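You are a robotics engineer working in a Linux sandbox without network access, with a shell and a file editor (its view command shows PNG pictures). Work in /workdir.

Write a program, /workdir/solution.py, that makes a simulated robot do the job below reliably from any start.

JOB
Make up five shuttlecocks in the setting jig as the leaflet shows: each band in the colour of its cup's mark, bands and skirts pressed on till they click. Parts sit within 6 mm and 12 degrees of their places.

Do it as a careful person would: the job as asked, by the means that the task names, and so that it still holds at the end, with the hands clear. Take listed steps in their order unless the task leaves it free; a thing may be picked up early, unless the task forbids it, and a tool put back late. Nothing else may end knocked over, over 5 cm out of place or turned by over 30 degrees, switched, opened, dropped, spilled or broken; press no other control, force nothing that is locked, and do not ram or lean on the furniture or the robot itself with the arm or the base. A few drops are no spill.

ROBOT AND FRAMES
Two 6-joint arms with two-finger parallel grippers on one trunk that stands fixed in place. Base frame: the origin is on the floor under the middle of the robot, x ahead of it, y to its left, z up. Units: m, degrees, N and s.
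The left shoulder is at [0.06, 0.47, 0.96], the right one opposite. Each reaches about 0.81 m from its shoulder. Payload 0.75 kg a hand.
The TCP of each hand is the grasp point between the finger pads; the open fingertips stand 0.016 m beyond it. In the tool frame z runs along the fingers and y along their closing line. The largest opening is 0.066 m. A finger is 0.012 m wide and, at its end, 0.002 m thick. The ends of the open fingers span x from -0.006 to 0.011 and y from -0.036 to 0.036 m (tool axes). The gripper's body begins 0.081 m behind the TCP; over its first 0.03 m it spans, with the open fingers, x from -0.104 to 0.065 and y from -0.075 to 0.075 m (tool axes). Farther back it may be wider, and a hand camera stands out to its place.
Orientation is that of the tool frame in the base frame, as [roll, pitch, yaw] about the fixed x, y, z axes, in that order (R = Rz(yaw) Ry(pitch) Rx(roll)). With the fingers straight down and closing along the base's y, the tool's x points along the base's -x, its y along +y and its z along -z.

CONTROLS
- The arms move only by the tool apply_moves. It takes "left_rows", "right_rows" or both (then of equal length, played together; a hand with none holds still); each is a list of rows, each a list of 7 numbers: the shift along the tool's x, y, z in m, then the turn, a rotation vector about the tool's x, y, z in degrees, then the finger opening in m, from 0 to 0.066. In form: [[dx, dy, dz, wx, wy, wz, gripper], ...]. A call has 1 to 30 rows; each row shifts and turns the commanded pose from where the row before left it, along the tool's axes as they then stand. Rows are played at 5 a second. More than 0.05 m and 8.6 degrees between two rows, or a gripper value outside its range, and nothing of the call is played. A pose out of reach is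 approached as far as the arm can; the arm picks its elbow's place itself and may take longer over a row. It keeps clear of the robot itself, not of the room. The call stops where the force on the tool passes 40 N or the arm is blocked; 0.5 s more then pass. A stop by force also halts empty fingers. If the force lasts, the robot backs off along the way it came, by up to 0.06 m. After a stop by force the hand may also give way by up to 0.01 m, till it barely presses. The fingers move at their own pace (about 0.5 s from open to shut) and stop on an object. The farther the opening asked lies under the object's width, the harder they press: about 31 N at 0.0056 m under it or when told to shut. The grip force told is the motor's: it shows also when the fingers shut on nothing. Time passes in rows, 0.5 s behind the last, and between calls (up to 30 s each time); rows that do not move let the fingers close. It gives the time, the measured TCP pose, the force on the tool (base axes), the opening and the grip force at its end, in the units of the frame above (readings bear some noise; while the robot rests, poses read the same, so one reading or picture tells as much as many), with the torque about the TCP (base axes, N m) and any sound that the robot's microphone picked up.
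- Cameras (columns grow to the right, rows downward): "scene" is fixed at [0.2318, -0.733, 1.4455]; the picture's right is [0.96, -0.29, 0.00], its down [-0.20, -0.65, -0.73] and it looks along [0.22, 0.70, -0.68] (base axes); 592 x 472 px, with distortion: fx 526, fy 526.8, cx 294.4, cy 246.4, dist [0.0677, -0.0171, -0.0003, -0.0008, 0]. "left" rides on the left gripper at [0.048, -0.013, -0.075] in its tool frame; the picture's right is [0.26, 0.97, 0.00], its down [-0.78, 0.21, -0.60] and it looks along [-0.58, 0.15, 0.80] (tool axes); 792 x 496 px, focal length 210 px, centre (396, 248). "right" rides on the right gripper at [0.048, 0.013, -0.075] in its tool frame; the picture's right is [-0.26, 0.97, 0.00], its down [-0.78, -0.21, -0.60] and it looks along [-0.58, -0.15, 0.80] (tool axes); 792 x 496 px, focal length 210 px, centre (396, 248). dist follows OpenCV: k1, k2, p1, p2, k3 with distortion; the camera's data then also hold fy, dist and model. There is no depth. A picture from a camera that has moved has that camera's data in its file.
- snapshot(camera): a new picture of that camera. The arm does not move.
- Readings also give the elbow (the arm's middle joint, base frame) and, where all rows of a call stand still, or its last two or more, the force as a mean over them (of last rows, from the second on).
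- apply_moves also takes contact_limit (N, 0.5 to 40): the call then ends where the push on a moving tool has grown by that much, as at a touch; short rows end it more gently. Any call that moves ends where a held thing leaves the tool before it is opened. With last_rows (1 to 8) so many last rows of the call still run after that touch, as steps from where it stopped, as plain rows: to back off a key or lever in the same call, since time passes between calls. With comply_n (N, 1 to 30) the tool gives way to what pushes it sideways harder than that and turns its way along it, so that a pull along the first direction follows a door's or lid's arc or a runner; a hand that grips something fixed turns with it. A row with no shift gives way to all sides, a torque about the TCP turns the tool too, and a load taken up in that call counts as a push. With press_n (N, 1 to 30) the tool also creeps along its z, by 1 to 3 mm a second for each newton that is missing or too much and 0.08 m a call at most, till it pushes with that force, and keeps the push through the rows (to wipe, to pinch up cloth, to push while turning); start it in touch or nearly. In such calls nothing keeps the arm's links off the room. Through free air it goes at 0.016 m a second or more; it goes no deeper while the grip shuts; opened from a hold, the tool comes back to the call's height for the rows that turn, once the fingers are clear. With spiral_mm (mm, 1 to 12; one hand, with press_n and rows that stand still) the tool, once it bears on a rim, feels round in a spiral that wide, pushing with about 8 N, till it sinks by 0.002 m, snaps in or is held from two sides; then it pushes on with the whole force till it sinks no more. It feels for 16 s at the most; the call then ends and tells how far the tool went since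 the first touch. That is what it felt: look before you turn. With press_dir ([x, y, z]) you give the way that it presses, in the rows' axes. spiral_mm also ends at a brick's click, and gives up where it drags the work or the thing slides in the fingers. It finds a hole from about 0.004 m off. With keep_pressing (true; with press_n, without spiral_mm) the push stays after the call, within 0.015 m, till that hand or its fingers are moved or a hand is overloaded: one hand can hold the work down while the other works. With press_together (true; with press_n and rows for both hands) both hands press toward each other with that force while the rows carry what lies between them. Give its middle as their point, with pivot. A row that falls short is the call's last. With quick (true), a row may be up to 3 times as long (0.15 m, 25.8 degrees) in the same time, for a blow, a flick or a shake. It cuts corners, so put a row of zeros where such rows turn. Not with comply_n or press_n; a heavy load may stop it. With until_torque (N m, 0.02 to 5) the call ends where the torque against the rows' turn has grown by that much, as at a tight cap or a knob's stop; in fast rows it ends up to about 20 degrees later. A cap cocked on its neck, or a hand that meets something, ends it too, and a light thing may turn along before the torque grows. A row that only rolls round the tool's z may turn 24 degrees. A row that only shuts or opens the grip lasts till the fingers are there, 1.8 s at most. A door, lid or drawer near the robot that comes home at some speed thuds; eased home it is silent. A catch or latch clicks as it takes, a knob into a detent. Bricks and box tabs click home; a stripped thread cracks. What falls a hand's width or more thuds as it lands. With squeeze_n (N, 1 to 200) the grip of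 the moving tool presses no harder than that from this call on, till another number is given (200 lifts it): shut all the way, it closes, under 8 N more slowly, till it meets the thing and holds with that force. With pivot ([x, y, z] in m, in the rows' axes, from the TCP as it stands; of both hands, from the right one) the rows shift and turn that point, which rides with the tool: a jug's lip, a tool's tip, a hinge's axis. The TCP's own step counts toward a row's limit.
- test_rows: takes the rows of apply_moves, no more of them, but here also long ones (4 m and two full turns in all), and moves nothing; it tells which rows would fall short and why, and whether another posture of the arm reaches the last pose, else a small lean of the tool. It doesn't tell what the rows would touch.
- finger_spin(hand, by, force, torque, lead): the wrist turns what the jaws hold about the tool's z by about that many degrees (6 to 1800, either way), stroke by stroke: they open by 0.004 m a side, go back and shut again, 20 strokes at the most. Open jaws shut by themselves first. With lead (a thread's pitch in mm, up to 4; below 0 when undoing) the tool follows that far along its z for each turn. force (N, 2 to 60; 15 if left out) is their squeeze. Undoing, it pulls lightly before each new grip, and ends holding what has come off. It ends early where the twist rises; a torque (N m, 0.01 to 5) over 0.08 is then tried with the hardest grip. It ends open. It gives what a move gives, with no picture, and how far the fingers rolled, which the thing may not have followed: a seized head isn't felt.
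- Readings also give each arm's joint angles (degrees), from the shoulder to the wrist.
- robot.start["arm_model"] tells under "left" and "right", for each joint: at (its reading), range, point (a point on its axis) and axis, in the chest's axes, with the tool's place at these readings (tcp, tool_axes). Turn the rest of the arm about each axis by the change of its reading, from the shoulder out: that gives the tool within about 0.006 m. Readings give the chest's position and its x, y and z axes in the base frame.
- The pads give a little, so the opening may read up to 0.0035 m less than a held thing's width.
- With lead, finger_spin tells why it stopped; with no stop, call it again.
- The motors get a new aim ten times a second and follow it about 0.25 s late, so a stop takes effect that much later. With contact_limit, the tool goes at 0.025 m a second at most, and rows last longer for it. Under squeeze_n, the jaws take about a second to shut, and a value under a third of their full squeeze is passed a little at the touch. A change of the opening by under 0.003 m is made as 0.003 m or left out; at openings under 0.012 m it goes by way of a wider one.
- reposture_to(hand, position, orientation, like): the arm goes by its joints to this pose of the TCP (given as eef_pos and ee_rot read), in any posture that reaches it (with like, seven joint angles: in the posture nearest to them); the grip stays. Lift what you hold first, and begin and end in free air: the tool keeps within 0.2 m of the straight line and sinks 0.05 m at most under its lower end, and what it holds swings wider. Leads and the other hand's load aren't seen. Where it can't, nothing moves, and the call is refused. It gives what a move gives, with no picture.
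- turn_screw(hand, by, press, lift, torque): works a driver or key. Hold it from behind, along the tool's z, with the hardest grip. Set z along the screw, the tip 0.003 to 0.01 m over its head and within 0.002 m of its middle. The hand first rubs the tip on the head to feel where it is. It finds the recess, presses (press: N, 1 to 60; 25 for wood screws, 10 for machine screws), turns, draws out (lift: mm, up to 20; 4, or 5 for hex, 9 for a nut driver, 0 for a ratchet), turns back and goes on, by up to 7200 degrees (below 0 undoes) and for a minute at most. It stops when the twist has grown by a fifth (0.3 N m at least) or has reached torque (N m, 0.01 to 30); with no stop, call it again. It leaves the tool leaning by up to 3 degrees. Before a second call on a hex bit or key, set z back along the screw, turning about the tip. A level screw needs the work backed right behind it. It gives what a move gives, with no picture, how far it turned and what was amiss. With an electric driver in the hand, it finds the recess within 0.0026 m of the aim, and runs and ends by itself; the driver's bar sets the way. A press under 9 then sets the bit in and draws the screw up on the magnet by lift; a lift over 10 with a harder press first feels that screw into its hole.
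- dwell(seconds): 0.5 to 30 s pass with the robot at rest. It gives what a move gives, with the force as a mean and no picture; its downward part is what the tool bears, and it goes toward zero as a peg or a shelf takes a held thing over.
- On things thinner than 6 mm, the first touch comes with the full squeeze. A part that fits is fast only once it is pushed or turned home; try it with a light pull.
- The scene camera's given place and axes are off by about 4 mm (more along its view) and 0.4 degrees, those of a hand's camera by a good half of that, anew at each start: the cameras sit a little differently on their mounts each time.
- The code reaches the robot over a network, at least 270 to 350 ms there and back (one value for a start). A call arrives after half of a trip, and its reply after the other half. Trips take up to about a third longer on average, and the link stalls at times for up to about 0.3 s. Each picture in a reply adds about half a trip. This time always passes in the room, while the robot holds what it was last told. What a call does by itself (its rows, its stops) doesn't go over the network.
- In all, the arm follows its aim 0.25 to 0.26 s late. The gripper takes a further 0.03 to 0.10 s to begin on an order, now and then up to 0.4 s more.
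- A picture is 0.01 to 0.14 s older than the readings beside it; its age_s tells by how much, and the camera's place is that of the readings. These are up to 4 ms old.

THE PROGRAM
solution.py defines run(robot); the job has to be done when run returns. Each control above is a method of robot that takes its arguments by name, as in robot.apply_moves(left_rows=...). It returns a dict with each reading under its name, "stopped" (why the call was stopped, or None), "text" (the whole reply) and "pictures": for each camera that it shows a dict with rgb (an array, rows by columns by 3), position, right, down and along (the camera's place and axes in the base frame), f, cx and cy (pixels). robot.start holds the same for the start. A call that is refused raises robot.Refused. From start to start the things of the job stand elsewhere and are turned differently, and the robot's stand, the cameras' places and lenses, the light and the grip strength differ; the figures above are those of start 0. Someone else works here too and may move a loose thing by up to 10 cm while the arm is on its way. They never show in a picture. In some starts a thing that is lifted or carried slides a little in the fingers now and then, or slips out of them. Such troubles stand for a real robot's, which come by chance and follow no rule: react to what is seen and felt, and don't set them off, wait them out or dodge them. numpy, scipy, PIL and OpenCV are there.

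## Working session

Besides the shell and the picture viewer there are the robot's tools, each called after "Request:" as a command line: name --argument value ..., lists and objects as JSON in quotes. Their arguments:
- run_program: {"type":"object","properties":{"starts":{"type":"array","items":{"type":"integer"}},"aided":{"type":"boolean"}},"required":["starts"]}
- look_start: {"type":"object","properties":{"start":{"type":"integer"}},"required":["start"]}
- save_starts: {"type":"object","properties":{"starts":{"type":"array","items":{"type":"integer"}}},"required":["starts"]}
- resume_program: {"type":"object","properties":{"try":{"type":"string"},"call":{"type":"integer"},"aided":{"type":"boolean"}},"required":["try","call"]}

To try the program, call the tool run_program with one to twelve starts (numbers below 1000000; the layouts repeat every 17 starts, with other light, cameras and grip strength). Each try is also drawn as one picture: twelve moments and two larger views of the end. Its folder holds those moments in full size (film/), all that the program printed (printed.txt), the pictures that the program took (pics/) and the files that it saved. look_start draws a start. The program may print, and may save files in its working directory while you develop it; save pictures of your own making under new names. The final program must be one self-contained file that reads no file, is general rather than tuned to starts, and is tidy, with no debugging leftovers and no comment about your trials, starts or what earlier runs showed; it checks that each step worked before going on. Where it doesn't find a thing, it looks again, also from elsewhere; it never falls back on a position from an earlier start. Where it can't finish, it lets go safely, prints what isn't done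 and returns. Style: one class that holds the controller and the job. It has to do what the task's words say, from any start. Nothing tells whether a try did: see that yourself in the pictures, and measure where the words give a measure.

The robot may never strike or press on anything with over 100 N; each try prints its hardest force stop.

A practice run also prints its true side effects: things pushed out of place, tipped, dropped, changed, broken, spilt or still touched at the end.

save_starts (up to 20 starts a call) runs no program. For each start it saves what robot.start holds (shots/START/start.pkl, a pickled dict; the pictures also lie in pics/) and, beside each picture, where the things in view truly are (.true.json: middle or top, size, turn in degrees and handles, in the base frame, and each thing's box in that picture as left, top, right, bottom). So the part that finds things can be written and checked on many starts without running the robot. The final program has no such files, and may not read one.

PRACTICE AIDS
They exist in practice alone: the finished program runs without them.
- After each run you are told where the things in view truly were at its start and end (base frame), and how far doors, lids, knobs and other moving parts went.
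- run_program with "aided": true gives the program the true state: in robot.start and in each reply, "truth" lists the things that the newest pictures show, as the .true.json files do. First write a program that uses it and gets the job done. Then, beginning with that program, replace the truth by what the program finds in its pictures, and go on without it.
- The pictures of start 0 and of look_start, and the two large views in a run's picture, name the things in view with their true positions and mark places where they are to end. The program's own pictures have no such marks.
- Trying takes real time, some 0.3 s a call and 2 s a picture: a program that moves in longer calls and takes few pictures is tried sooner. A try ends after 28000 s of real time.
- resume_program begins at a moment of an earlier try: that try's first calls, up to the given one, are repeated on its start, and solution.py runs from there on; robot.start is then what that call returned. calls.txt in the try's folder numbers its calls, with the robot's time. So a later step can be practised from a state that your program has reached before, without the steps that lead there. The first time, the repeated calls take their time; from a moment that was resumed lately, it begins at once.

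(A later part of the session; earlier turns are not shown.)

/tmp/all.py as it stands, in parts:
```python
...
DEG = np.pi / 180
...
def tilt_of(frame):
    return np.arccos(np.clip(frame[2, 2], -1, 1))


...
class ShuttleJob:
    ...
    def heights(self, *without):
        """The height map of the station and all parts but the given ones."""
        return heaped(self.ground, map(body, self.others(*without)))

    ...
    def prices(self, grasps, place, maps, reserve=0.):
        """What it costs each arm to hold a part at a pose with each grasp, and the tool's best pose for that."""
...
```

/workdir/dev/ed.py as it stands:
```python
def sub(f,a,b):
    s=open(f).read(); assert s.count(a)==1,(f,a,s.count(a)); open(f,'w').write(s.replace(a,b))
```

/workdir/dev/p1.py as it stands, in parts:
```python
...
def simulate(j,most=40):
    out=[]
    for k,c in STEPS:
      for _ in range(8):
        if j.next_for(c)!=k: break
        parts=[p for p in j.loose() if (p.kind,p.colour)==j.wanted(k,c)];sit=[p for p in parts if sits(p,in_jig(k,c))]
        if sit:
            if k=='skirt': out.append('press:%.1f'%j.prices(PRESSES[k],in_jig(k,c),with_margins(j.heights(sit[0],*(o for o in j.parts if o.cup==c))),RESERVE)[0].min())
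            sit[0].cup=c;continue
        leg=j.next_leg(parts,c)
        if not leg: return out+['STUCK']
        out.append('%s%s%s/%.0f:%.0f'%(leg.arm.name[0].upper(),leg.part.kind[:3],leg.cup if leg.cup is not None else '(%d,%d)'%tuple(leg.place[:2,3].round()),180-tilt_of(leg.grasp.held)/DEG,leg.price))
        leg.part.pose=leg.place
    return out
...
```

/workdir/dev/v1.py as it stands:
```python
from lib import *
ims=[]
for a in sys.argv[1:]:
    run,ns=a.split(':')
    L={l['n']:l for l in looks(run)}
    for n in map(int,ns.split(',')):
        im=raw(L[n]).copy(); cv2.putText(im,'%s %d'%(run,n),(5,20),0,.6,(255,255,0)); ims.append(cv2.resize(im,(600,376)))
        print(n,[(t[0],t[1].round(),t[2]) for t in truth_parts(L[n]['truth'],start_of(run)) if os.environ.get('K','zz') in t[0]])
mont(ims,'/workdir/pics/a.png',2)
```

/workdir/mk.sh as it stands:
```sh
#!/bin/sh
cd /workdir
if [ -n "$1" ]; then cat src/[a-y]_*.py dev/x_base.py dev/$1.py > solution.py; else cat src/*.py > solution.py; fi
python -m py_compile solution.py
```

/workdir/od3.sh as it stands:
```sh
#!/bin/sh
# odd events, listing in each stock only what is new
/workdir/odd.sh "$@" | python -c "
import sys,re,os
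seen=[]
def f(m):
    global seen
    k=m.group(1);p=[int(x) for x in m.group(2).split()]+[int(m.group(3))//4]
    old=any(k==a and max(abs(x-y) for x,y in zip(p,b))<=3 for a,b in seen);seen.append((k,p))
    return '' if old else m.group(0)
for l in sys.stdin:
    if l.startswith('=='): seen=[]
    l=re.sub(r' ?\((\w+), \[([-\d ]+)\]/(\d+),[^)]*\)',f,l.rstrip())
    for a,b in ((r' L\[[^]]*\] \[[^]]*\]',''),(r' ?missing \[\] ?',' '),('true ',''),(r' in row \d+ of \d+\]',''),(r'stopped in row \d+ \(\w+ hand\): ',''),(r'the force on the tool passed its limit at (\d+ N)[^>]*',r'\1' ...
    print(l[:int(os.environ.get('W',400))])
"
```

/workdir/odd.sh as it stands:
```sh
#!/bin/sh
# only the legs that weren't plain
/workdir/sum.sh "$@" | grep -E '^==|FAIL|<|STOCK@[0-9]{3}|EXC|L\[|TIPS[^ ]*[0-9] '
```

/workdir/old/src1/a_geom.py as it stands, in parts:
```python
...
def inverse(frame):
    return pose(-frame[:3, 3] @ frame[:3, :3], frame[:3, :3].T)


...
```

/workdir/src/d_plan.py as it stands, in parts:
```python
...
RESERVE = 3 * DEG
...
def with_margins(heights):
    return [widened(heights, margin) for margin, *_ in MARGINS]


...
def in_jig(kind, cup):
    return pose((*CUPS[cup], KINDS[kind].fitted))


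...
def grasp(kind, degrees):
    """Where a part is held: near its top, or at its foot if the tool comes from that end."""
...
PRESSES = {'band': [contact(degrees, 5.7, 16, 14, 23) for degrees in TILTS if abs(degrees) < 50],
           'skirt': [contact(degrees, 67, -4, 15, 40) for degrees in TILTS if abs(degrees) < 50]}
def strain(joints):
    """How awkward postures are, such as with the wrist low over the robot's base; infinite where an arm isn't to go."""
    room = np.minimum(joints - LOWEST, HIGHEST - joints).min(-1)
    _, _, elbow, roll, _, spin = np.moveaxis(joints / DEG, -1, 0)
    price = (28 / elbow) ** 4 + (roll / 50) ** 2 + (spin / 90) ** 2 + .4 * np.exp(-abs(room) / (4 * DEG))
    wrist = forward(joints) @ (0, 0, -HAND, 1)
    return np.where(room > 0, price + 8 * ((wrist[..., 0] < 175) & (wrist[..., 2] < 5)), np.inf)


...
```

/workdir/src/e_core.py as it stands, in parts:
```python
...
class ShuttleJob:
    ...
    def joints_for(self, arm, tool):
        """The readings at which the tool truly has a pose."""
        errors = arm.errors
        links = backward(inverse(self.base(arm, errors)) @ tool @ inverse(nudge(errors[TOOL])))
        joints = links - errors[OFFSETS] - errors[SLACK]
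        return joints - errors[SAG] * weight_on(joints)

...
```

```bash
cd /workdir && cat > dev/j5.py <<'E'
import re,glob,sys,numpy as np
rows=[]
for f in sorted(glob.glob('/workdir/runs/0[234]*/log.txt')):
    run=f.split('/')[3]
    if run[:3]<(sys.argv[1:] or ['021'])[0] or run[:3] in('022','023','025','026','027','028','030'): continue
    cur=None
    for l in open(f):
        l=re.sub(r'\s+',' ',l).replace('[ ','[').replace(' ]',']')
        m=re.match(r'\[(\d+)\] (.*)',l)
        if not m: continue
        n,t=m.groups()
        if t.startswith('PICK ') and 'FAILED' not in t: arm,kind=t.split()[1:3]; g=int(re.search(r'grasp (-?\d+)',t).group(1)); tilt=int(re.search(r'\]/(\d+)',t).group(1))
        elif t.startswith('PUT') and ' q ' in t: cur=dict(kind=kind,g=g,e=float(re.search(r' q \[(.*?)\]',t).group(1).split()[2]),cup=t.split()[1],n=0,go=[],click=False,tilt=tilt,jump=0)
        elif cur is None: continue
        elif t.startswith('go '): cur['go'].append(float(re.search(r'err \[(.*?)\]',t).group(1).split()[2]))
        elif t.startswith('push'): cur['jump']=max(cur['jump'],abs(float(re.search(r'err \[(.*?)\]',t).group(1).split()[2])))
        elif t.startswith('PRESS'): cur['n']+=1; cur['click']='True' in t
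        elif t.startswith('PUT'):
            if cur['n'] and cur['tilt']==0: rows.append(dict(cur,ok='ok' in t))
            cur=None
def show(r): return '%3d retry %2d fail %d go>5 %2d jump>5 %2d'%(len(r),sum(x['n']>1 for x in r),sum(not x['ok'] for x in r),sum(max(map(abs,x['go'][:2]))>5 for x in r),sum(x['jump']>5 for x in r))+(' noclick %d'%sum(not x['click'] and x['cup']!='None' for x in r) if r[0]['kind']=='band' else '')
for kind in 'cork band skirt cone'.split():
    R=[x for x in rows if x['kind']==kind]
    for (lo,hi),(a,b) in zip(((20,34),(34,40),(40,48),(48,60),(60,150)),((0,9),(9,16),(16,22),(22,28),(28,60))):
        r=[x for x in R if lo<=x['e']<hi];s=[x for x in R if a<=x['g']<b]
        print(kind,'e<%d'%hi,show(r) if r else '','| g<%d'%b,show(s) if s else '')
E
python dev/j5.py; cd dev; python v1.py 033_start187:1020,1024,1026
```

```text
cork e<34  16 retry  3 fail 1 go>5  1 jump>5  2 | g<9 115 retry  3 fail 0 go>5  1 jump>5  1
cork e<40  16 retry  0 fail 0 go>5  1 jump>5  0 | g<16  21 retry  1 fail 0 go>5  2 jump>5  1
cork e<48  62 retry  1 fail 0 go>5  1 jump>5  1 | g<22  21 retry  0 fail 0 go>5  0 jump>5  0
cork e<60  66 retry  3 fail 0 go>5  0 jump>5  0 | g<28  13 retry  2 fail 0 go>5  0 jump>5  0
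cork e<150  28 retry  1 fail 0 go>5  0 jump>5  0 | g<60  18 retry  2 fail 1 go>5  0 jump>5  1
band e<34  31 retry  2 fail 2 go>5  4 jump>5  1 noclick 3 | g<9  90 retry  1 fail 0 go>5  1 jump>5  1 noclick 15
band e<40  50 retry  3 fail 0 go>5  2 jump>5  1 noclick 4 | g<16  30 retry  0 fail 0 go>5  2 jump>5  0 noclick 2
band e<48  50 retry  5 fail 1 go>5  2 jump>5  1 noclick 5 | g<22  50 retry  9 fail 4 go>5  3 jump>5  3 noclick 6
band e<60  34 retry  2 fail 1 go>5  1 jump>5  1 noclick 9 | g<28  36 retry  3 fail 1 go>5  2 jump>5  0 noclick 3
band e<150  48 retry  2 fail 1 go>5  0 jump>5  0 noclick 6 | g<60   6 retry  1 fail 0 go>5  1 jump>5  0 noclick 1
skirt e<34  22 retry  0 fail 1 go>5  3 jump>5  4 | g<9  87 retry  8 fail 4 go>5  2 jump>5  0
skirt e<40  83 retry 10 fail 5 go>5  2 jump>5  7 | g<16  13 retry  1 fail 0 go>5  0 jump>5  0
skirt e<48  40 retry  2 fail 1 go>5  0 jump>5  0 | g<22  56 retry  6 fail 0 go>5  0 jump>5  3
skirt e<60  31 retry  0 fail 2 go>5  0 jump>5  0 | g<28   7 retry  0 fail 0 go>5  0 jump>5  0
skirt e<150  39 retry  4 fail 2 go>5  0 jump>5  0 | g<60  52 retry  1 fail 7 go>5  3 jump>5  8
cone e<34  24 retry  0 fail 0 go>5  7 jump>5  5 | g<9  69 retry  1 fail 0 go>5  3 jump>5  2
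cone e<40  44 retry  0 fail 0 go>5  2 jump>5  9 | g<16  42 retry  0 fail 0 go>5  0 jump>5  6
cone e<48  46 retry  1 fail 1 go>5  2 jump>5  1 | g<22  37 retry  0 fail 0 go>5  1 jump>5  1
cone e<60  38 retry  1 fail 0 go>5  0 jump>5  2 | g<28  24 retry  0 fail 0 go>5  4 jump>5  3
cone e<150  56 retry  0 fail 0 go>5  0 jump>5  0 | g<60  36 retry  1 fail 1 go>5  3 jump>5  5
1020 []
1024 []
1026 []
```

View /workdir/pics/a.png

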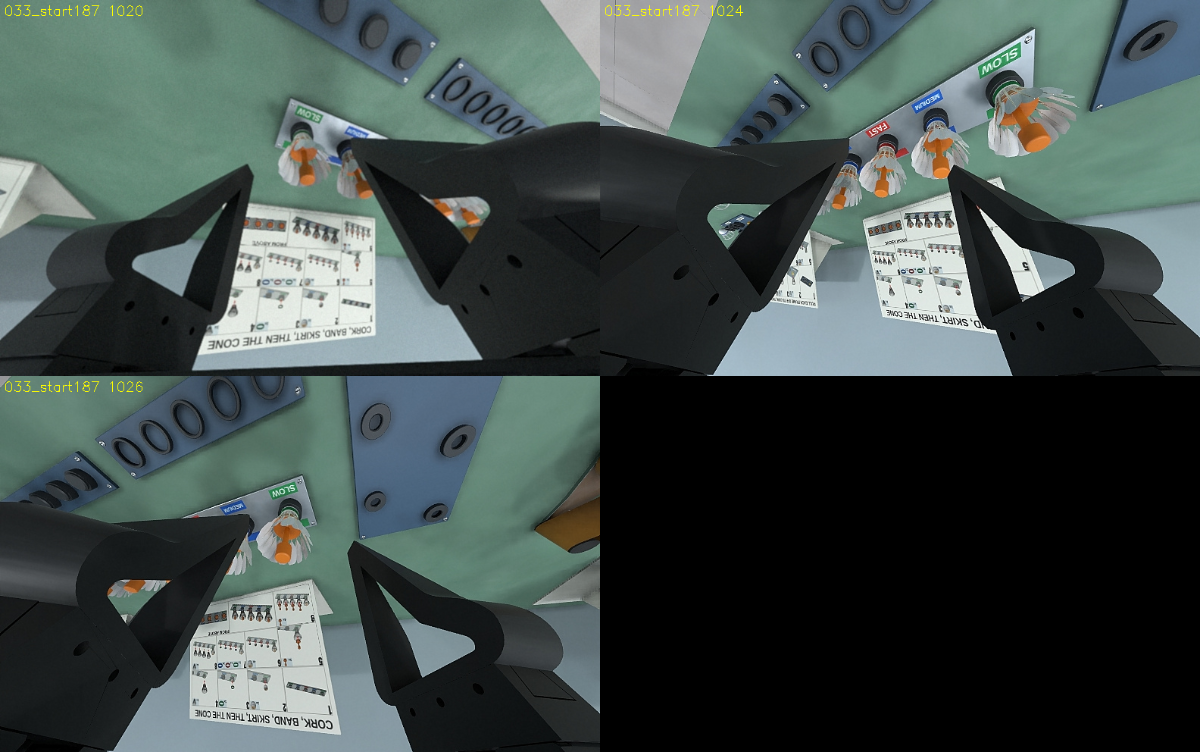

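```bash
cd /workdir/dev && export OMP_NUM_THREADS=1 && python - <<'E'
from ed import sub
sub('p1.py',"""180-tilt_of(leg.grasp.held)/DEG,leg.price))""","""180-tilt_of(leg.grasp.held)/DEG,j.joints_for(leg.arm,leg.tool)[2]/DEG)+'>%.0f'%(j.joints_for(leg.arm,leg.place@inverse(leg.grasp.held))[2]/DEG))""")
sub('p1.py',"""            if k=='skirt': out.append('press:%.1f'%j.prices(PRESSES[k],in_jig(k,c),with_margins(j.heights(sit[0],*(o for o in j.parts if o.cup==c))),RESERVE)[0].min())
""","""            if k=='skirt':
                pr,T=j.prices(PRESSES[k],in_jig(k,c),with_margins(j.heights(sit[0],*(o for o in j.parts if o.cup==c))),RESERVE);a,w=np.unravel_index(pr.argmin(),pr.shape)
                out.append('p%s%d:%.0f'%('LR'[a],180-tilt_of(T[a,w])/DEG+.5,j.joints_for(j.arms[a],T[a,w])[2]/DEG))
""")
E
python p1.py 11 3 > /tmp/o1 & python p1.py 16 1 >/tmp/o2; wait; cat /tmp/o1 /tmp/o2; sed -i 's|(28 / elbow) \*\* 4|(38 / elbow) ** 4|' ../src/d_plan.py; echo;python p1.py 11 3 > /tmp/o1 & python p1.py 16 1 >/tmp/o2; wait; cat /tmp/o1 /tmp/o2
```

```text
11 28 left 0 10s Lcor0/0:93>55 Lban0/27:32>84 Lski0/0:107>52 pL0:53 Rcon(57,25)/15:69>36 Lcon0/8:44>63 Lcor1/8:77>31 Lcor2/21:86>41 Rcor3/15:54>46 Rcor4/27:33>80 Lban1/21:44>40 Rban2/27:103>36 Rban3/8:101>31 Rban4/0:85>45 Lski(130,20)/21:81>38 Rski4/27:34>78 pR8:55 Lski3/40:76>39 pR15:42 Lski2/21:87>38 pL21:37 Lski1/8:97>42 pL8:43 Rcon(57,-25)/8:96>41 Lcon1/15:36>54 Rcon2/27:45>34 Rcon3/15:75>42 Rcon4/21:34>72
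3 30 left 0 12s Lcor0/0:90>45 Lban0/21:29>74 Rcon(220,-380)/48:34>48 Lski0/0:97>43 pL8:56 Lcon0/27:31>79 Lcor1/15:66>36 Lcor2/21:87>39 Rcor3/33:50>40 Lcor(0,24)/0:74>50 Rcor4/27:41>56 Lban1/21:50>38 Rban(57,-75)/15:97>40 Lban2/27:37>49 Rban3/27:96>27 Rban4/15:81>36 Lski(130,-64)/40:74>40 Rski4/33:38>62 pR21:44 Lski3/40:78>40 pL40:36 Lski2/21:78>36 pL27:45 Lski1/8:89>35 pL15:49 Rcon(57,-50)/21:54>40 Lcon1/21:41>58 Rcon2/48:56>30 Rcon3/33:94>38 Rcon4/15:116>32
16 30 left 0 10s Lcor0/0:90>45 Lban0/21:29>74 Rcon(220,-240)/40:27>59 Lski0/0:97>43 pL8:56 Lcon0/21:36>72 Lcor1/15:66>36 Lcor2/21:87>39 Rcor3/33:50>40 Lcor(0,24)/0:74>50 Rcor4/27:41>56 Lban1/21:50>38 Rban(57,-75)/15:97>40 Lban2/27:37>49 Rban3/27:96>27 Rban4/15:81>36 Lski(130,-64)/40:74>40 Rski4/33:38>62 pR21:44 Lski3/40:78>40 pL40:36 Lski2/21:78>36 pL27:45 Lski1/8:89>35 pL15:49 Rcon(57,-50)/21:66>40 Lcon1/21:41>58 Rcon2/48:55>30 Rcon3/33:60>38 Rcon4/21:81>45
1 29 left 0 10s Lcor0/0:94>59 Rban(57,75)/8:102>39 Lban0/0:46>59 Lski0/0:114>57 pL0:58 Rcon(57,50)/8:108>49 Lcon0/8:49>67 Lcor1/0:84>31 Rcor2/8:55>39 Rcor3/0:60>53 Rcor4/15:47>88 Lban1/27:44>47 Rban2/8:123>38 Rban3/0:111>53 Rban4/0:104>72 Lski(130,20)/21:91>36 Rski4/8:36>79 pR0:70 Lski(130,20)/21:95>36 Rski3/8:36>62 pR0:51 Lski2/21:111>36 pR15:48 Lski1/8:103>45 pL8:45 Rcon1/27:52>37 Rcon2/15:53>48 Rcon3/8:45>61 Rcon4/0:64>69

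11 28 left 0 12s Lcor0/0:93>55 Lban0/27:32>84 Lski0/8:113>64 pL8:63 Rcon(57,0)/15:69>47 Lcon0/15:47>72 Lcor1/15:69>39 Lcor2/21:86>41 Rcor3/15:54>46 Rcor4/27:33>80 Lban1/27:53>51 Rban2/27:103>36 Rban3/15:107>45 Rban4/8:93>57 Lski(130,20)/21:81>38 Rski4/27:34>78 pR8:55 Lski3/40:76>39 pR21:52 Lski2/21:87>38 pL27:47 Lski1/8:97>42 pL15:54 Rcon(57,0)/15:102>47 Lcon1/21:55>63 Rcon2/33:54>45 Rcon3/15:75>42 Rcon4/27:45>78
3 31 left 0 14s Lcor0/8:97>58 Lban0/27:41>80 Rcon(220,-380)/48:34>60 Lski0/8:104>56 pL8:56 Lcon0/27:31>79 Lcor1/15:66>36 Lcor2/21:87>39 Rcor3/33:50>40 Lcor(0,24)/8:83>62 Rcor4/27:41>56 Lban1/27:59>50 Rban(57,-75)/15:97>40 Lban2/27:37>49 Rban3/33:80>40 Rban4/21:87>47 Lski(130,-64)/40:74>40 Rski4/33:38>62 pR27:53 Lski3/40:78>40 pL40:36 Lski2/27:84>47 pL27:45 Lski1/15:96>46 pL15:49 Rcon(57,-75)/15:105>39 Lcon1/27:42>66 Rcon(57,-75)/15:116>39 Lcon2/27:42>47 Rcon3/33:50>38 Rcon4/21:54>45
16 31 left 0 13s Lcor0/8:97>58 Lban0/27:41>80 Rcon(220,-310)/48:40>58 Lski0/8:104>56 pL8:56 Lcon0/27:47>79 Lcor1/15:66>36 Lcor2/21:87>39 Rcor3/33:50>40 Lcor(0,24)/8:83>62 Rcor4/27:41>56 Lban1/27:59>50 Rban(57,-75)/15:97>40 Lban2/27:37>49 Rban3/33:80>40 Rban4/21:87>47 Lski(130,-64)/40:74>40 Rski4/33:38>62 pR27:53 Lski3/40:78>40 pL40:36 Lski2/27:84>47 pL27:45 Lski1/15:96>46 pL15:49 Rcon(57,-75)/21:66>50 Lcon1/27:42>66 Rcon(57,-75)/21:81>50 Lcon2/27:42>47 Rcon3/33:62>38 Rcon4/27:52>54
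1 29 left 0 10s Lcor0/0:94>59 Rban(57,0)/0:95>55 Lban0/15:42>77 Lski0/0:114>57 pL8:68 Rcon(57,50)/8:108>49 Lcon0/8:49>67 Rcor1/27:64>40 Rcor2/15:65>51 Rcor3/8:70>64 Rcor4/21:36>93 Lban1/27:44>47 Rban2/8:123>38 Rban3/0:111>53 Rban4/0:104>72 Lski(130,20)/21:91>36 Rski4/15:49>86 pR0:70 Lski(130,20)/21:95>36 Rski3/15:49>68 pR8:62 Lski2/21:111>36 pR15:48 Lski1/8:103>45 pL15:55 Rcon1/27:52>37 Rcon2/15:53>48 Rcon3/8:74>61 Rcon4/8:45>78
```

```bash
cd /workdir && ./mk.sh x6
```

```text
(no output)
```

Request:
run_program --starts '[190,183,194,181,180,182,184,178]'

```text
start 190: the program ran to its end; ended at 2441 s after 969 calls; force stops 0; side effects: none; picture: runs/034_start190/film.png
truly, at the start (base frame, m): blank cork middle [0.435, 0.266, 0.757], turned -90.0 degrees; setting cone middle [0.669, 0.177, 0.775], turned 62.0 degrees; blank cork middle [0.435, 0.218, 0.757], turned -90.0 degrees; setting cone middle [0.377, -0.277, 0.775], turned 101.0 degrees; blank cork middle [0.435, 0.17, 0.757], turned -90.0 degrees; setting cone middle [0.663, -0.051, 0.775], turned 115.0 degrees; blank cork middle [0.435, 0.122, 0.757], turned -90.0 degrees; setting cone middle [0.692, -0.275, 0.775], turned 158.0 degrees; blank cork middle [0.435, 0.074, 0.757], turned -90.0 degrees; setting cone middle [0.45, -0.323, 0.775], turned -146.0 degrees; green speed band middle [0.435, -0.12, 0.759], turned 90.0 degrees; glued skirt middle [0.5, 0.358, 0.781], turned 90.0 degrees; blue speed band middle [0.435, -0.024, 0.759], turned 90.0 degrees; glued skirt middle [0.59, 0.358, 0.781], turned 90.0 degrees; red speed band middle [0.435, -0.216, 0.759], turned 90.0 degrees; glued skirt middle [0.455, 0.442, 0.781], turned 90.0 degrees
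truly, at the end (base frame, m): setting cone middle [0.565, 0.238, 0.817], turned 61.0 degrees; setting cone middle [0.566, -0.097, 0.817], turned 113.0 degrees; setting cone middle [0.565, -0.014, 0.816], turned 92.0 degrees; setting cone middle [0.566, 0.071, 0.816], turned -142.0 degrees; setting cone middle [0.565, 0.154, 0.817], turned -111.0 degrees; green speed band middle [0.565, -0.098, 0.768], turned 78.0 degrees; glued skirt middle [0.565, 0.154, 0.799], turned 104.0 degrees; blue speed band middle [0.565, 0.154, 0.768], turned -172.0 degrees; glued skirt middle [0.566, 0.07, 0.799], turned 60.0 degrees; red speed band middle [0.565, 0.07, 0.768], turned 116.0 degrees; glued skirt middle [0.565, 0.238, 0.799], turned 66.0 degrees; blue speed band middle [0.565, -0.014, 0.768], turned -179.0 degrees; glued skirt middle [0.565, -0.097, 0.799], turned 112.0 degrees; green speed band middle [0.565, 0.238, 0.768], turned 151.0 degrees; glued skirt middle [0.565, -0.014, 0.799], turned 99.0 degrees; used frame middle [0.486, -0.513, 0.757], turned 70.0 degrees
All five shuttlecocks are made up.
calls 969 clock 2441.2 cpu 83 real 2447 MB 356

start 183: the program ran to its end; ended at 2449 s after 999 calls; force stops 0; side effects: none; picture: runs/034_start183/film.png
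truly, at the start (base frame, m): blank cork middle [0.434, 0.279, 0.763], turned 32.0 degrees; setting cone middle [0.675, -0.302, 0.775], turned 64.0 degrees; blank cork middle [0.435, 0.218, 0.757], turned -90.0 degrees; setting cone middle [0.68, -0.107, 0.775], turned -76.0 degrees; blank cork middle [0.435, 0.17, 0.757], turned -90.0 degrees; setting cone middle [0.563, -0.18, 0.775], turned -37.0 degrees; blank cork middle [0.435, 0.122, 0.757], turned -90.0 degrees; setting cone middle [0.505, -0.069, 0.775], turned -140.0 degrees; blank cork middle [0.435, 0.074, 0.757], turned -90.0 degrees; setting cone middle [0.553, -0.309, 0.775], turned -8.0 degrees; green speed band middle [0.435, -0.12, 0.759], turned 90.0 degrees; glued skirt middle [0.5, 0.358, 0.781], turned 90.0 degrees; blue speed band middle [0.435, -0.024, 0.759], turned 90.0 degrees; glued skirt middle [0.59, 0.358, 0.781], turned 90.0 degrees; red speed band middle [0.435, -0.216, 0.759], turned 90.0 degrees; glued skirt middle [0.455, 0.442, 0.781], turned 90.0 degrees
truly, at the end (base frame, m): setting cone middle [0.565, -0.014, 0.816], turned 88.0 degrees; setting cone middle [0.565, -0.098, 0.817], turned -88.0 degrees; setting cone middle [0.565, 0.154, 0.816], turned -13.0 degrees; setting cone middle [0.566, 0.238, 0.816], turned -106.0 degrees; setting cone middle [0.565, 0.07, 0.816], turned 40.0 degrees; green speed band middle [0.565, -0.098, 0.768], turned 66.0 degrees; glued skirt middle [0.565, -0.098, 0.799], turned -31.0 degrees; glued skirt middle [0.565, 0.154, 0.799], turned 99.0 degrees; glued skirt middle [0.565, 0.238, 0.799], turned 66.0 degrees; glued skirt middle [0.565, -0.014, 0.799], turned 126.0 degrees; green speed band middle [0.565, 0.238, 0.768], turned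 136.0 degrees; glued skirt middle [0.565, 0.07, 0.799], turned 63.0 degrees; used frame middle [0.486, -0.513, 0.757], turned 70.0 degrees; used cork middle [0.477, -0.538, 0.753], turned 70.0 degrees; used cork middle [0.595, -0.468, 0.753], turned -55.0 degrees; used cork middle [0.452, -0.617, 0.753], turned -70.0 degrees
All five shuttlecocks are made up.
calls 999 clock 2448.8 cpu 94 real 2418 MB 359

start 194: the program ran to its end; ended at 3792 s after 1424 calls; force stops 1, the hardest at 45 N; side effects: none; picture: runs/034_start194/film.png
truly, at the start (base frame, m): blank cork middle [0.435, 0.266, 0.757], turned -90.0 degrees; setting cone middle [0.376, 0.033, 0.775], turned -13.0 degrees; blank cork middle [0.435, 0.218, 0.757], turned -90.0 degrees; setting cone middle [0.598, -0.274, 0.775], turned -154.0 degrees; blank cork middle [0.435, 0.17, 0.757], turned -90.0 degrees; setting cone middle [0.695, -0.171, 0.775], turned -97.0 degrees; blank cork middle [0.435, 0.122, 0.757], turned -90.0 degrees; setting cone middle [0.606, -0.173, 0.775], turned -11.0 degrees; blank cork middle [0.435, 0.074, 0.759], turned -177.0 degrees; setting cone middle [0.51, -0.152, 0.775], turned 100.0 degrees; green speed band middle [0.435, -0.12, 0.759], turned 90.0 degrees; glued skirt middle [0.5, 0.358, 0.781], turned 90.0 degrees; blue speed band middle [0.435, -0.024, 0.759], turned 90.0 degrees; glued skirt middle [0.59, 0.358, 0.781], turned 90.0 degrees; red speed band middle [0.435, -0.216, 0.759], turned 90.0 degrees; glued skirt middle [0.455, 0.442, 0.781], turned 90.0 degrees
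truly, at the end (base frame, m): setting cone middle [0.566, 0.237, 0.817], turned 11.0 degrees; setting cone middle [0.565, 0.07, 0.816], turned -58.0 degrees; setting cone middle [0.565, -0.098, 0.817], turned -123.0 degrees; setting cone middle [0.565, -0.014, 0.817], turned -11.0 degrees; setting cone middle [0.565, 0.154, 0.816], turned 124.0 degrees; green speed band middle [0.565, -0.098, 0.768], turned 90.0 degrees; glued skirt middle [0.565, 0.07, 0.799], turned -80.0 degrees; blue speed band middle [0.565, 0.154, 0.768], turned -159.0 degrees; glued skirt middle [0.565, -0.014, 0.799], turned 126.0 degrees; glued skirt middle [0.566, 0.238, 0.799], turned 66.0 degrees; glued skirt middle [0.565, 0.154, 0.799], turned -2.0 degrees; green speed band middle [0.565, 0.238, 0.768], turned 125.0 degrees; glued skirt middle [0.565, -0.098, 0.799], turned -3.0 degrees; used frame middle [0.486, -0.513, 0.757], turned 70.0 degrees; used cork middle [0.477, -0.538, 0.753], turned 70.0 degrees; used cork middle [0.595, -0.468, 0.753], turned -55.0 degrees
All five shuttlecocks are made up.
calls 1424 clock 3792.3 cpu 279 real 3532 MB 362

start 181: the program ran to its end; ended at 2128 s after 902 calls; force stops 0; side effects: none; picture: runs/034_start181/film.png
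truly, at the start (base frame, m): blank cork middle [0.385, 0.216, 0.757], turned -90.0 degrees; setting cone middle [0.699, -0.345, 0.775], turned 23.0 degrees; blank cork middle [0.385, 0.168, 0.757], turned -90.0 degrees; setting cone middle [0.452, -0.296, 0.775], turned 135.0 degrees; blank cork middle [0.385, 0.12, 0.757], turned -90.0 degrees; setting cone middle [0.554, -0.229, 0.775], turned -142.0 degrees; blank cork middle [0.385, 0.072, 0.757], turned -90.0 degrees; setting cone middle [0.709, -0.42, 0.775], turned -35.0 degrees; blank cork middle [0.385, 0.024, 0.757], turned -90.0 degrees; setting cone middle [0.568, -0.316, 0.775], turned -35.0 degrees; green speed band middle [0.385, -0.17, 0.759], turned 90.0 degrees; glued skirt middle [0.45, 0.308, 0.781], turned 90.0 degrees; blue speed band middle [0.385, -0.074, 0.759], turned 90.0 degrees; glued skirt middle [0.54, 0.308, 0.781], turned 90.0 degrees; red speed band middle [0.385, -0.266, 0.759], turned 90.0 degrees; glued skirt middle [0.405, 0.392, 0.781], turned 90.0 degrees
truly, at the end (base frame, m): setting cone middle [0.515, 0.02, 0.817], turned 60.0 degrees; setting cone middle [0.515, 0.104, 0.817], turned 159.0 degrees; setting cone middle [0.515, 0.188, 0.816], turned -95.0 degrees; setting cone middle [0.515, -0.148, 0.817], turned -11.0 degrees; setting cone middle [0.515, -0.064, 0.816], turned -12.0 degrees; green speed band middle [0.515, -0.148, 0.768], turned 79.0 degrees; glued skirt middle [0.515, -0.064, 0.799], turned -35.0 degrees; blue speed band middle [0.515, 0.104, 0.768], turned 175.0 degrees; glued skirt middle [0.515, 0.104, 0.799], turned 40.0 degrees; red speed band middle [0.515, 0.02, 0.768], turned -151.0 degrees; glued skirt middle [0.515, 0.188, 0.799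], turned 77.0 degrees; blue speed band middle [0.515, -0.064, 0.768], turned 98.0 degrees; glued skirt middle [0.515, 0.02, 0.799], turned 41.0 degrees; green speed band middle [0.515, 0.188, 0.768], turned 126.0 degrees; glued skirt middle [0.515, -0.148, 0.799], turned 37.0 degrees; used frame middle [0.436, -0.563, 0.757], turned 70.0 degrees
All five shuttlecocks are made up.
calls 902 clock 2127.5 cpu 79 real 2100 MB 356

start 180: the program ran to its end; ended at 2445 s after 982 calls; force stops 0; side effects: none; picture: runs/034_start180/film.png
truly, at the start (base frame, m): blank cork middle [0.335, 0.166, 0.757], turned -90.0 degrees; setting cone middle [0.498, -0.272, 0.775], turned -47.0 degrees; blank cork middle [0.335, 0.118, 0.757], turned -90.0 degrees; setting cone middle [0.575, -0.436, 0.775], turned 16.0 degrees; blank cork middle [0.335, 0.069, 0.758], turned -96.0 degrees; setting cone middle [0.389, -0.434, 0.775], turned 85.0 degrees; blank cork middle [0.335, 0.022, 0.757], turned -90.0 degrees; setting cone middle [0.66, -0.307, 0.775], turned 166.0 degrees; blank cork middle [0.335, -0.026, 0.757], turned -90.0 degrees; setting cone middle [0.611, -0.203, 0.775], turned -107.0 degrees; green speed band middle [0.335, -0.22, 0.759], turned 90.0 degrees; glued skirt middle [0.4, 0.258, 0.781], turned 90.0 degrees; blue speed band middle [0.335, -0.124, 0.759], turned 90.0 degrees; glued skirt middle [0.49, 0.258, 0.781], turned 90.0 degrees; red speed band middle [0.335, -0.316, 0.759], turned 90.0 degrees; glued skirt middle [0.355, 0.342, 0.781], turned 90.0 degrees
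truly, at the end (base frame, m): setting cone middle [0.466, 0.137, 0.816], turned 35.0 degrees; setting cone middle [0.465, -0.03, 0.816], turned 64.0 degrees; setting cone middle [0.465, -0.114, 0.816], turned 118.0 degrees; setting cone middle [0.465, -0.198, 0.817], turned -170.0 degrees; setting cone middle [0.465, 0.054, 0.816], turned -84.0 degrees; green speed band middle [0.465, -0.198, 0.768], turned 91.0 degrees; glued skirt middle [0.465, 0.054, 0.799], turned 59.0 degrees; blue speed band middle [0.465, 0.054, 0.768], turned 169.0 degrees; glued skirt middle [0.465, -0.114, 0.799], turned 96.0 degrees; red speed band middle [0.465, -0.03, 0.768], turned 99.0 degrees; glued skirt middle [0.466, 0.138, 0.799], turned 85.0 degrees; blue speed band middle [0.465, -0.114, 0.768], turned 95.0 degrees; glued skirt middle [0.465, -0.03, 0.799], turned 71.0 degrees; green speed band middle [0.465, 0.138, 0.768], turned 70.0 degrees; glued skirt middle [0.465, -0.198, 0.799], turned 46.0 degrees; red tape gun middle [0.464, 0.534, 0.769], turned 10.0 degrees
All five shuttlecocks are made up.
calls 982 clock 2445.0 cpu 111 real 2432 MB 354

start 182: the program ran to its end; ended at 2732 s after 1125 calls; force stops 1, the hardest at 42 N; side effects: none; picture: runs/034_start182/film.png
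truly, at the start (base frame, m): blank cork middle [0.335, 0.166, 0.757], turned -90.0 degrees; setting cone middle [0.448, -0.457, 0.775], turned -170.0 degrees; blank cork middle [0.335, 0.118, 0.757], turned -90.0 degrees; setting cone middle [0.48, -0.386, 0.775], turned -6.0 degrees; blank cork middle [0.335, 0.07, 0.757], turned -90.0 degrees; setting cone middle [0.58, -0.049, 0.775], turned 41.0 degrees; blank cork middle [0.335, 0.022, 0.757], turned -90.0 degrees; setting cone middle [0.59, -0.171, 0.775], turned -37.0 degrees; blank cork middle [0.335, -0.026, 0.757], turned -90.0 degrees; setting cone middle [0.349, -0.404, 0.775], turned -52.0 degrees; green speed band middle [0.335, -0.22, 0.759], turned 90.0 degrees; glued skirt middle [0.4, 0.258, 0.781], turned 90.0 degrees; blue speed band middle [0.335, -0.124, 0.759], turned 90.0 degrees; glued skirt middle [0.49, 0.258, 0.781], turned 90.0 degrees; red speed band middle [0.335, -0.316, 0.759], turned 90.0 degrees; glued skirt middle [0.355, 0.342, 0.781], turned 90.0 degrees
truly, at the end (base frame, m): setting cone middle [0.465, -0.198, 0.817], turned -134.0 degrees; setting cone middle [0.465, 0.138, 0.816], turned 65.0 degrees; setting cone middle [0.466, 0.054, 0.816], turned 29.0 degrees; setting cone middle [0.465, -0.03, 0.817], turned 2.0 degrees; setting cone middle [0.465, -0.114, 0.817], turned -27.0 degrees; green speed band middle [0.465, -0.198, 0.768], turned 93.0 degrees; glued skirt middle [0.465, 0.054, 0.799], turned 67.0 degrees; blue speed band middle [0.465, 0.054, 0.768], turned 177.0 degrees; glued skirt middle [0.465, -0.114, 0.799], turned 96.0 degrees; red speed band middle [0.465, -0.03, 0.768], turned 128.0 degrees; glued skirt middle [0.465, 0.138, 0.799], turned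 86.0 degrees; blue speed band middle [0.465, -0.114, 0.768], turned 92.0 degrees; glued skirt middle [0.465, -0.03, 0.799], turned 78.0 degrees; green speed band middle [0.465, 0.138, 0.768], turned 76.0 degrees; glued skirt middle [0.465, -0.198, 0.799], turned 5.0 degrees; red tape gun middle [0.464, 0.534, 0.769], turned 10.0 degrees
All five shuttlecocks are made up.
calls 1125 clock 2731.5 cpu 96 real 2715 MB 356

start 184: the program ran to its end; ended at 2320 s after 934 calls; force stops 0; side effects: none; picture: runs/034_start184/film.png
truly, at the start (base frame, m): blank cork middle [0.335, 0.166, 0.757], turned -90.0 degrees; setting cone middle [0.453, -0.298, 0.775], turned -118.0 degrees; blank cork middle [0.335, 0.118, 0.757], turned -90.0 degrees; setting cone middle [0.281, -0.112, 0.775], turned -66.0 degrees; blank cork middle [0.335, 0.07, 0.757], turned -90.0 degrees; setting cone middle [0.565, -0.205, 0.775], turned -172.0 degrees; blank cork middle [0.335, 0.022, 0.757], turned -90.0 degrees; setting cone middle [0.394, -0.136, 0.775], turned -43.0 degrees; blank cork middle [0.335, -0.026, 0.757], turned -90.0 degrees; setting cone middle [0.358, -0.44, 0.775], turned -154.0 degrees; green speed band middle [0.335, -0.22, 0.759], turned 90.0 degrees; glued skirt middle [0.4, 0.258, 0.781], turned 90.0 degrees; blue speed band middle [0.335, -0.124, 0.759], turned 90.0 degrees; glued skirt middle [0.49, 0.258, 0.781], turned 90.0 degrees; red speed band middle [0.335, -0.316, 0.759], turned 90.0 degrees; glued skirt middle [0.355, 0.342, 0.781], turned 90.0 degrees
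truly, at the end (base frame, m): setting cone middle [0.465, -0.114, 0.816], turned -106.0 degrees; setting cone middle [0.465, 0.138, 0.816], turned -29.0 degrees; setting cone middle [0.465, 0.054, 0.817], turned -137.0 degrees; setting cone middle [0.465, -0.03, 0.817], turned -43.0 degrees; setting cone middle [0.465, -0.198, 0.816], turned -118.0 degrees; green speed band middle [0.465, -0.198, 0.768], turned 89.0 degrees; glued skirt middle [0.465, 0.054, 0.799], turned 57.0 degrees; blue speed band middle [0.465, 0.054, 0.768], turned 170.0 degrees; glued skirt middle [0.465, -0.114, 0.799], turned 97.0 degrees; red speed band middle [0.465, -0.03, 0.768], turned 100.0 degrees; glued skirt middle [0.465, 0.138, 0.799], turned 83.0 degrees; blue speed band middle [0.465, -0.114, 0.768], turned 96.0 degrees; glued skirt middle [0.465, -0.03, 0.799], turned 77.0 degrees; green speed band middle [0.465, 0.138, 0.768], turned 76.0 degrees; glued skirt middle [0.465, -0.198, 0.799], turned 40.0 degrees; red tape gun middle [0.464, 0.534, 0.769], turned 10.0 degrees
All five shuttlecocks are made up.
calls 934 clock 2319.8 cpu 79 real 2368 MB 359

start 178: the program ran to its end; ended at 2187 s after 898 calls; force stops 0; side effects: none; picture: runs/034_start178/film.png
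truly, at the start (base frame, m): blank cork middle [0.335, 0.166, 0.757], turned -90.0 degrees; setting cone middle [0.419, -0.378, 0.775], turned -89.0 degrees; blank cork middle [0.335, 0.118, 0.757], turned -90.0 degrees; setting cone middle [0.295, -0.371, 0.775], turned -168.0 degrees; blank cork middle [0.336, 0.072, 0.758], turned -104.0 degrees; setting cone middle [0.276, -0.292, 0.775], turned -120.0 degrees; blank cork middle [0.335, 0.022, 0.757], turned -90.0 degrees; setting cone middle [0.495, -0.304, 0.775], turned 169.0 degrees; blank cork middle [0.335, -0.026, 0.757], turned -90.0 degrees; setting cone middle [0.717, -0.415, 0.775], turned 83.0 degrees; green speed band middle [0.335, -0.22, 0.759], turned 90.0 degrees; glued skirt middle [0.4, 0.258, 0.781], turned 90.0 degrees; blue speed band middle [0.335, -0.124, 0.759], turned 90.0 degrees; glued skirt middle [0.49, 0.258, 0.781], turned 90.0 degrees; red speed band middle [0.335, -0.316, 0.759], turned 90.0 degrees; glued skirt middle [0.355, 0.342, 0.781], turned 90.0 degrees
truly, at the end (base frame, m): setting cone middle [0.465, -0.03, 0.816], turned -52.0 degrees; setting cone middle [0.465, -0.198, 0.816], turned -156.0 degrees; setting cone middle [0.465, -0.114, 0.816], turned -120.0 degrees; setting cone middle [0.465, 0.138, 0.817], turned -132.0 degrees; setting cone middle [0.465, 0.054, 0.817], turned 131.0 degrees; green speed band middle [0.465, -0.198, 0.768], turned 78.0 degrees; glued skirt middle [0.465, -0.114, 0.799], turned -39.0 degrees; blue speed band middle [0.465, 0.054, 0.768], turned -178.0 degrees; glued skirt middle [0.465, -0.03, 0.799], turned 75.0 degrees; red speed band middle [0.465, -0.03, 0.768], turned 127.0 degrees; glued skirt middle [0.465, 0.138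, 0.799], turned 82.0 degrees; blue speed band middle [0.465, -0.114, 0.768], turned 102.0 degrees; glued skirt middle [0.465, 0.054, 0.799], turned 42.0 degrees; green speed band middle [0.465, 0.138, 0.768], turned 78.0 degrees; glued skirt middle [0.465, -0.198, 0.799], turned 34.0 degrees; red tape gun middle [0.464, 0.534, 0.769], turned 10.0 degrees
All five shuttlecocks are made up.
calls 898 clock 2186.6 cpu 79 real 2193 MB 354
```

```bash
cd /workdir && ls && ls runs | grep ^034 && grep -c 'heard: snap' runs/034_*/log.txt && W=260 ./od3.sh $(ls runs | grep ^034)
```

```text
__pycache__
at.sh
dev
lg.sh
mk.sh
od2.sh
od3.sh
odd.sh
old
pics
runs
shots
solution.py
src
start0
sum.sh
tools_truth.py
034_start178
034_start180
034_start181
034_start182
034_start183
034_start184
034_start190
034_start194
runs/034_start178/log.txt:10
runs/034_start180/log.txt:10
runs/034_start181/log.txt:10
runs/034_start182/log.txt:10
runs/034_start183/log.txt:10
runs/034_start184/log.txt:10
runs/034_start190/log.txt:10
runs/034_start194/log.txt:10
== 034_start178
== 034_start180
241 L cone [58 25 0] g15 >0 <252 the held thing left the tool]> FAILED S@281 
== 034_start181
297 R cork [0 120 6] g33 >4 q0.7 SLID P7.9/3 q0.7 P8.4/3 q0.7 P8.9/3 q0.6 P2.5/3 ok
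== 034_start182
384 L band blue [0 -74 16] g27 >1 q0.7 P2.5/27 q0.7 P2.6/27 q0.7 P2.6/27 ok TIPS-0.1/12! L8 ok
493 R band red [0 -266 16] g8 >2 q0.7 <522 42 N> P-0.4/27 ok TIPS-0.2/12! R15 ok
639 L skirt [200 392 7] g21 >[130 20 25] q0.5 SLID P11.3/3 q0.5 q0.5 P0.6/3 q0.5 SLID ok
965 R cone [255 -120 0] g27 FAILED S@1001 
== 034_start183
== 034_start184
== 034_start190
324 L cork [0 120 6] g8 >[-0 24 6] q0.8 P11.0/3 q0.9 P-0.4/3 ok
695 L skirt [155 308 7] g21 >2 q0.5 SLID P4.0/3 q0.5 SLID q0.5 P-0.2/3 q0.5 SLID ok TIPS2.1/12! L27 ok
== 034_start194
249 L cork [0 120 6] g33 >3 q0.8 SLID P6.0/3 q0.8 P5.9/3 q0.8 P7.6/3 q0.8 P6.0/3 q0.8 P6.1/3 q0.8 P6.1/3 FAILED >[0 120 6] q0.7 P-0.5/3 ok S@387 (cork, [-3 16 12]/61)
459 R cork [0 72 6] g33 >4 q0.7 P6.9/3 q0.8 P7.2/3 q0.8 P-2.0/3 <517 45 N> ok
520 L band blue [0 -74 16] g27 FAILED S@595 
755 L skirt [65 308 7] g40 >[130 -64 25] q0.5 SLID P3.4/3 q0.4 SLID q0.5 SLID FAILED >[141 26 32] q0.4 P-1.3/3 q0.4 FAILED S@833 (skirt, [115 75 20]/82)
833 L skirt [110 392 7] g40 >[130 -64 25] q0.3 SLID P1.9/3 q0.3 SLID FAILED S@906 (skirt, [21 -23 71]/180)
1104 L skirt [21 -23 71]/180 g117 >[57 150 10] q0.1 P-2.6/3 q0.2 FAILED S@1167 (skirt, [60 152 9]/73)
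1353 R cone [260 -221 0] g40 FAILED S@1381 
```

```bash
cd /workdir && cat mk.sh && wc -l src/*.py && cat src/z_run.py && cat dev/x6.py && cat od3.sh
```

```text
#!/bin/sh
cd /workdir
if [ -n "$1" ]; then cat src/[a-y]_*.py dev/x_base.py dev/$1.py > solution.py; else cat src/*.py > solution.py; fi
python -m py_compile solution.py
  132 src/a_geom.py
  146 src/b_model.py
  329 src/c_vision.py
  172 src/d_plan.py
  284 src/e_core.py
  261 src/f_find.py
  117 src/g_route.py
  224 src/h_work.py
   10 src/z_run.py
 1675 total


def run(robot):
    job = ShuttleJob(robot)
    try:
        job.work()
    except (RuntimeError, robot.Refused) as error:
        print(f'Giving up: {error}')
    finally:
        job.finish()
class X1(X):
    def go(s):
        try: s.work()
        finally: s.finish()
def run(robot): X1(robot).main()
#!/bin/sh
# odd events, listing in each stock only what is new
/workdir/odd.sh "$@" | python -c "
import sys,re,os
seen=[]
def f(m):
    global seen
    k=m.group(1);p=[int(x) for x in m.group(2).split()]+[int(m.group(3))//4]
    old=any(k==a and max(abs(x-y) for x,y in zip(p,b))<=3 for a,b in seen);seen.append((k,p))
    return '' if old else m.group(0)
for l in sys.stdin:
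    if l.startswith('=='): seen=[]
    l=re.sub(r' ?\((\w+), \[([-\d ]+)\]/(\d+),[^)]*\)',f,l.rstrip())
    for a,b in ((r' L\[[^]]*\] \[[^]]*\]',''),(r' ?missing \[\] ?',' '),('true ',''),(r' in row \d+ of \d+\]',''),(r'stopped in row \d+ \(\w+ hand\): ',''),(r'the force on the tool passed its limit at (\d+ N)[^>]*',r'\1'),(r' w[\d.]+ (T[^ ]* [^ ]* [^ ]* )?SLID( T[^]]*\]/\d+)?',' SLID'),(r', \)',')'),(r' w[\d.]+( T\[[^]]*\]/\d+)?',''),('STOCK','S'),(r\"missing \[\('(\w+)', [^]]*\]\",r'no-\1'),(' +',' ')): l=re.sub(a,b,l)
    print(l[:int(os.environ.get('W',400))])
"
```

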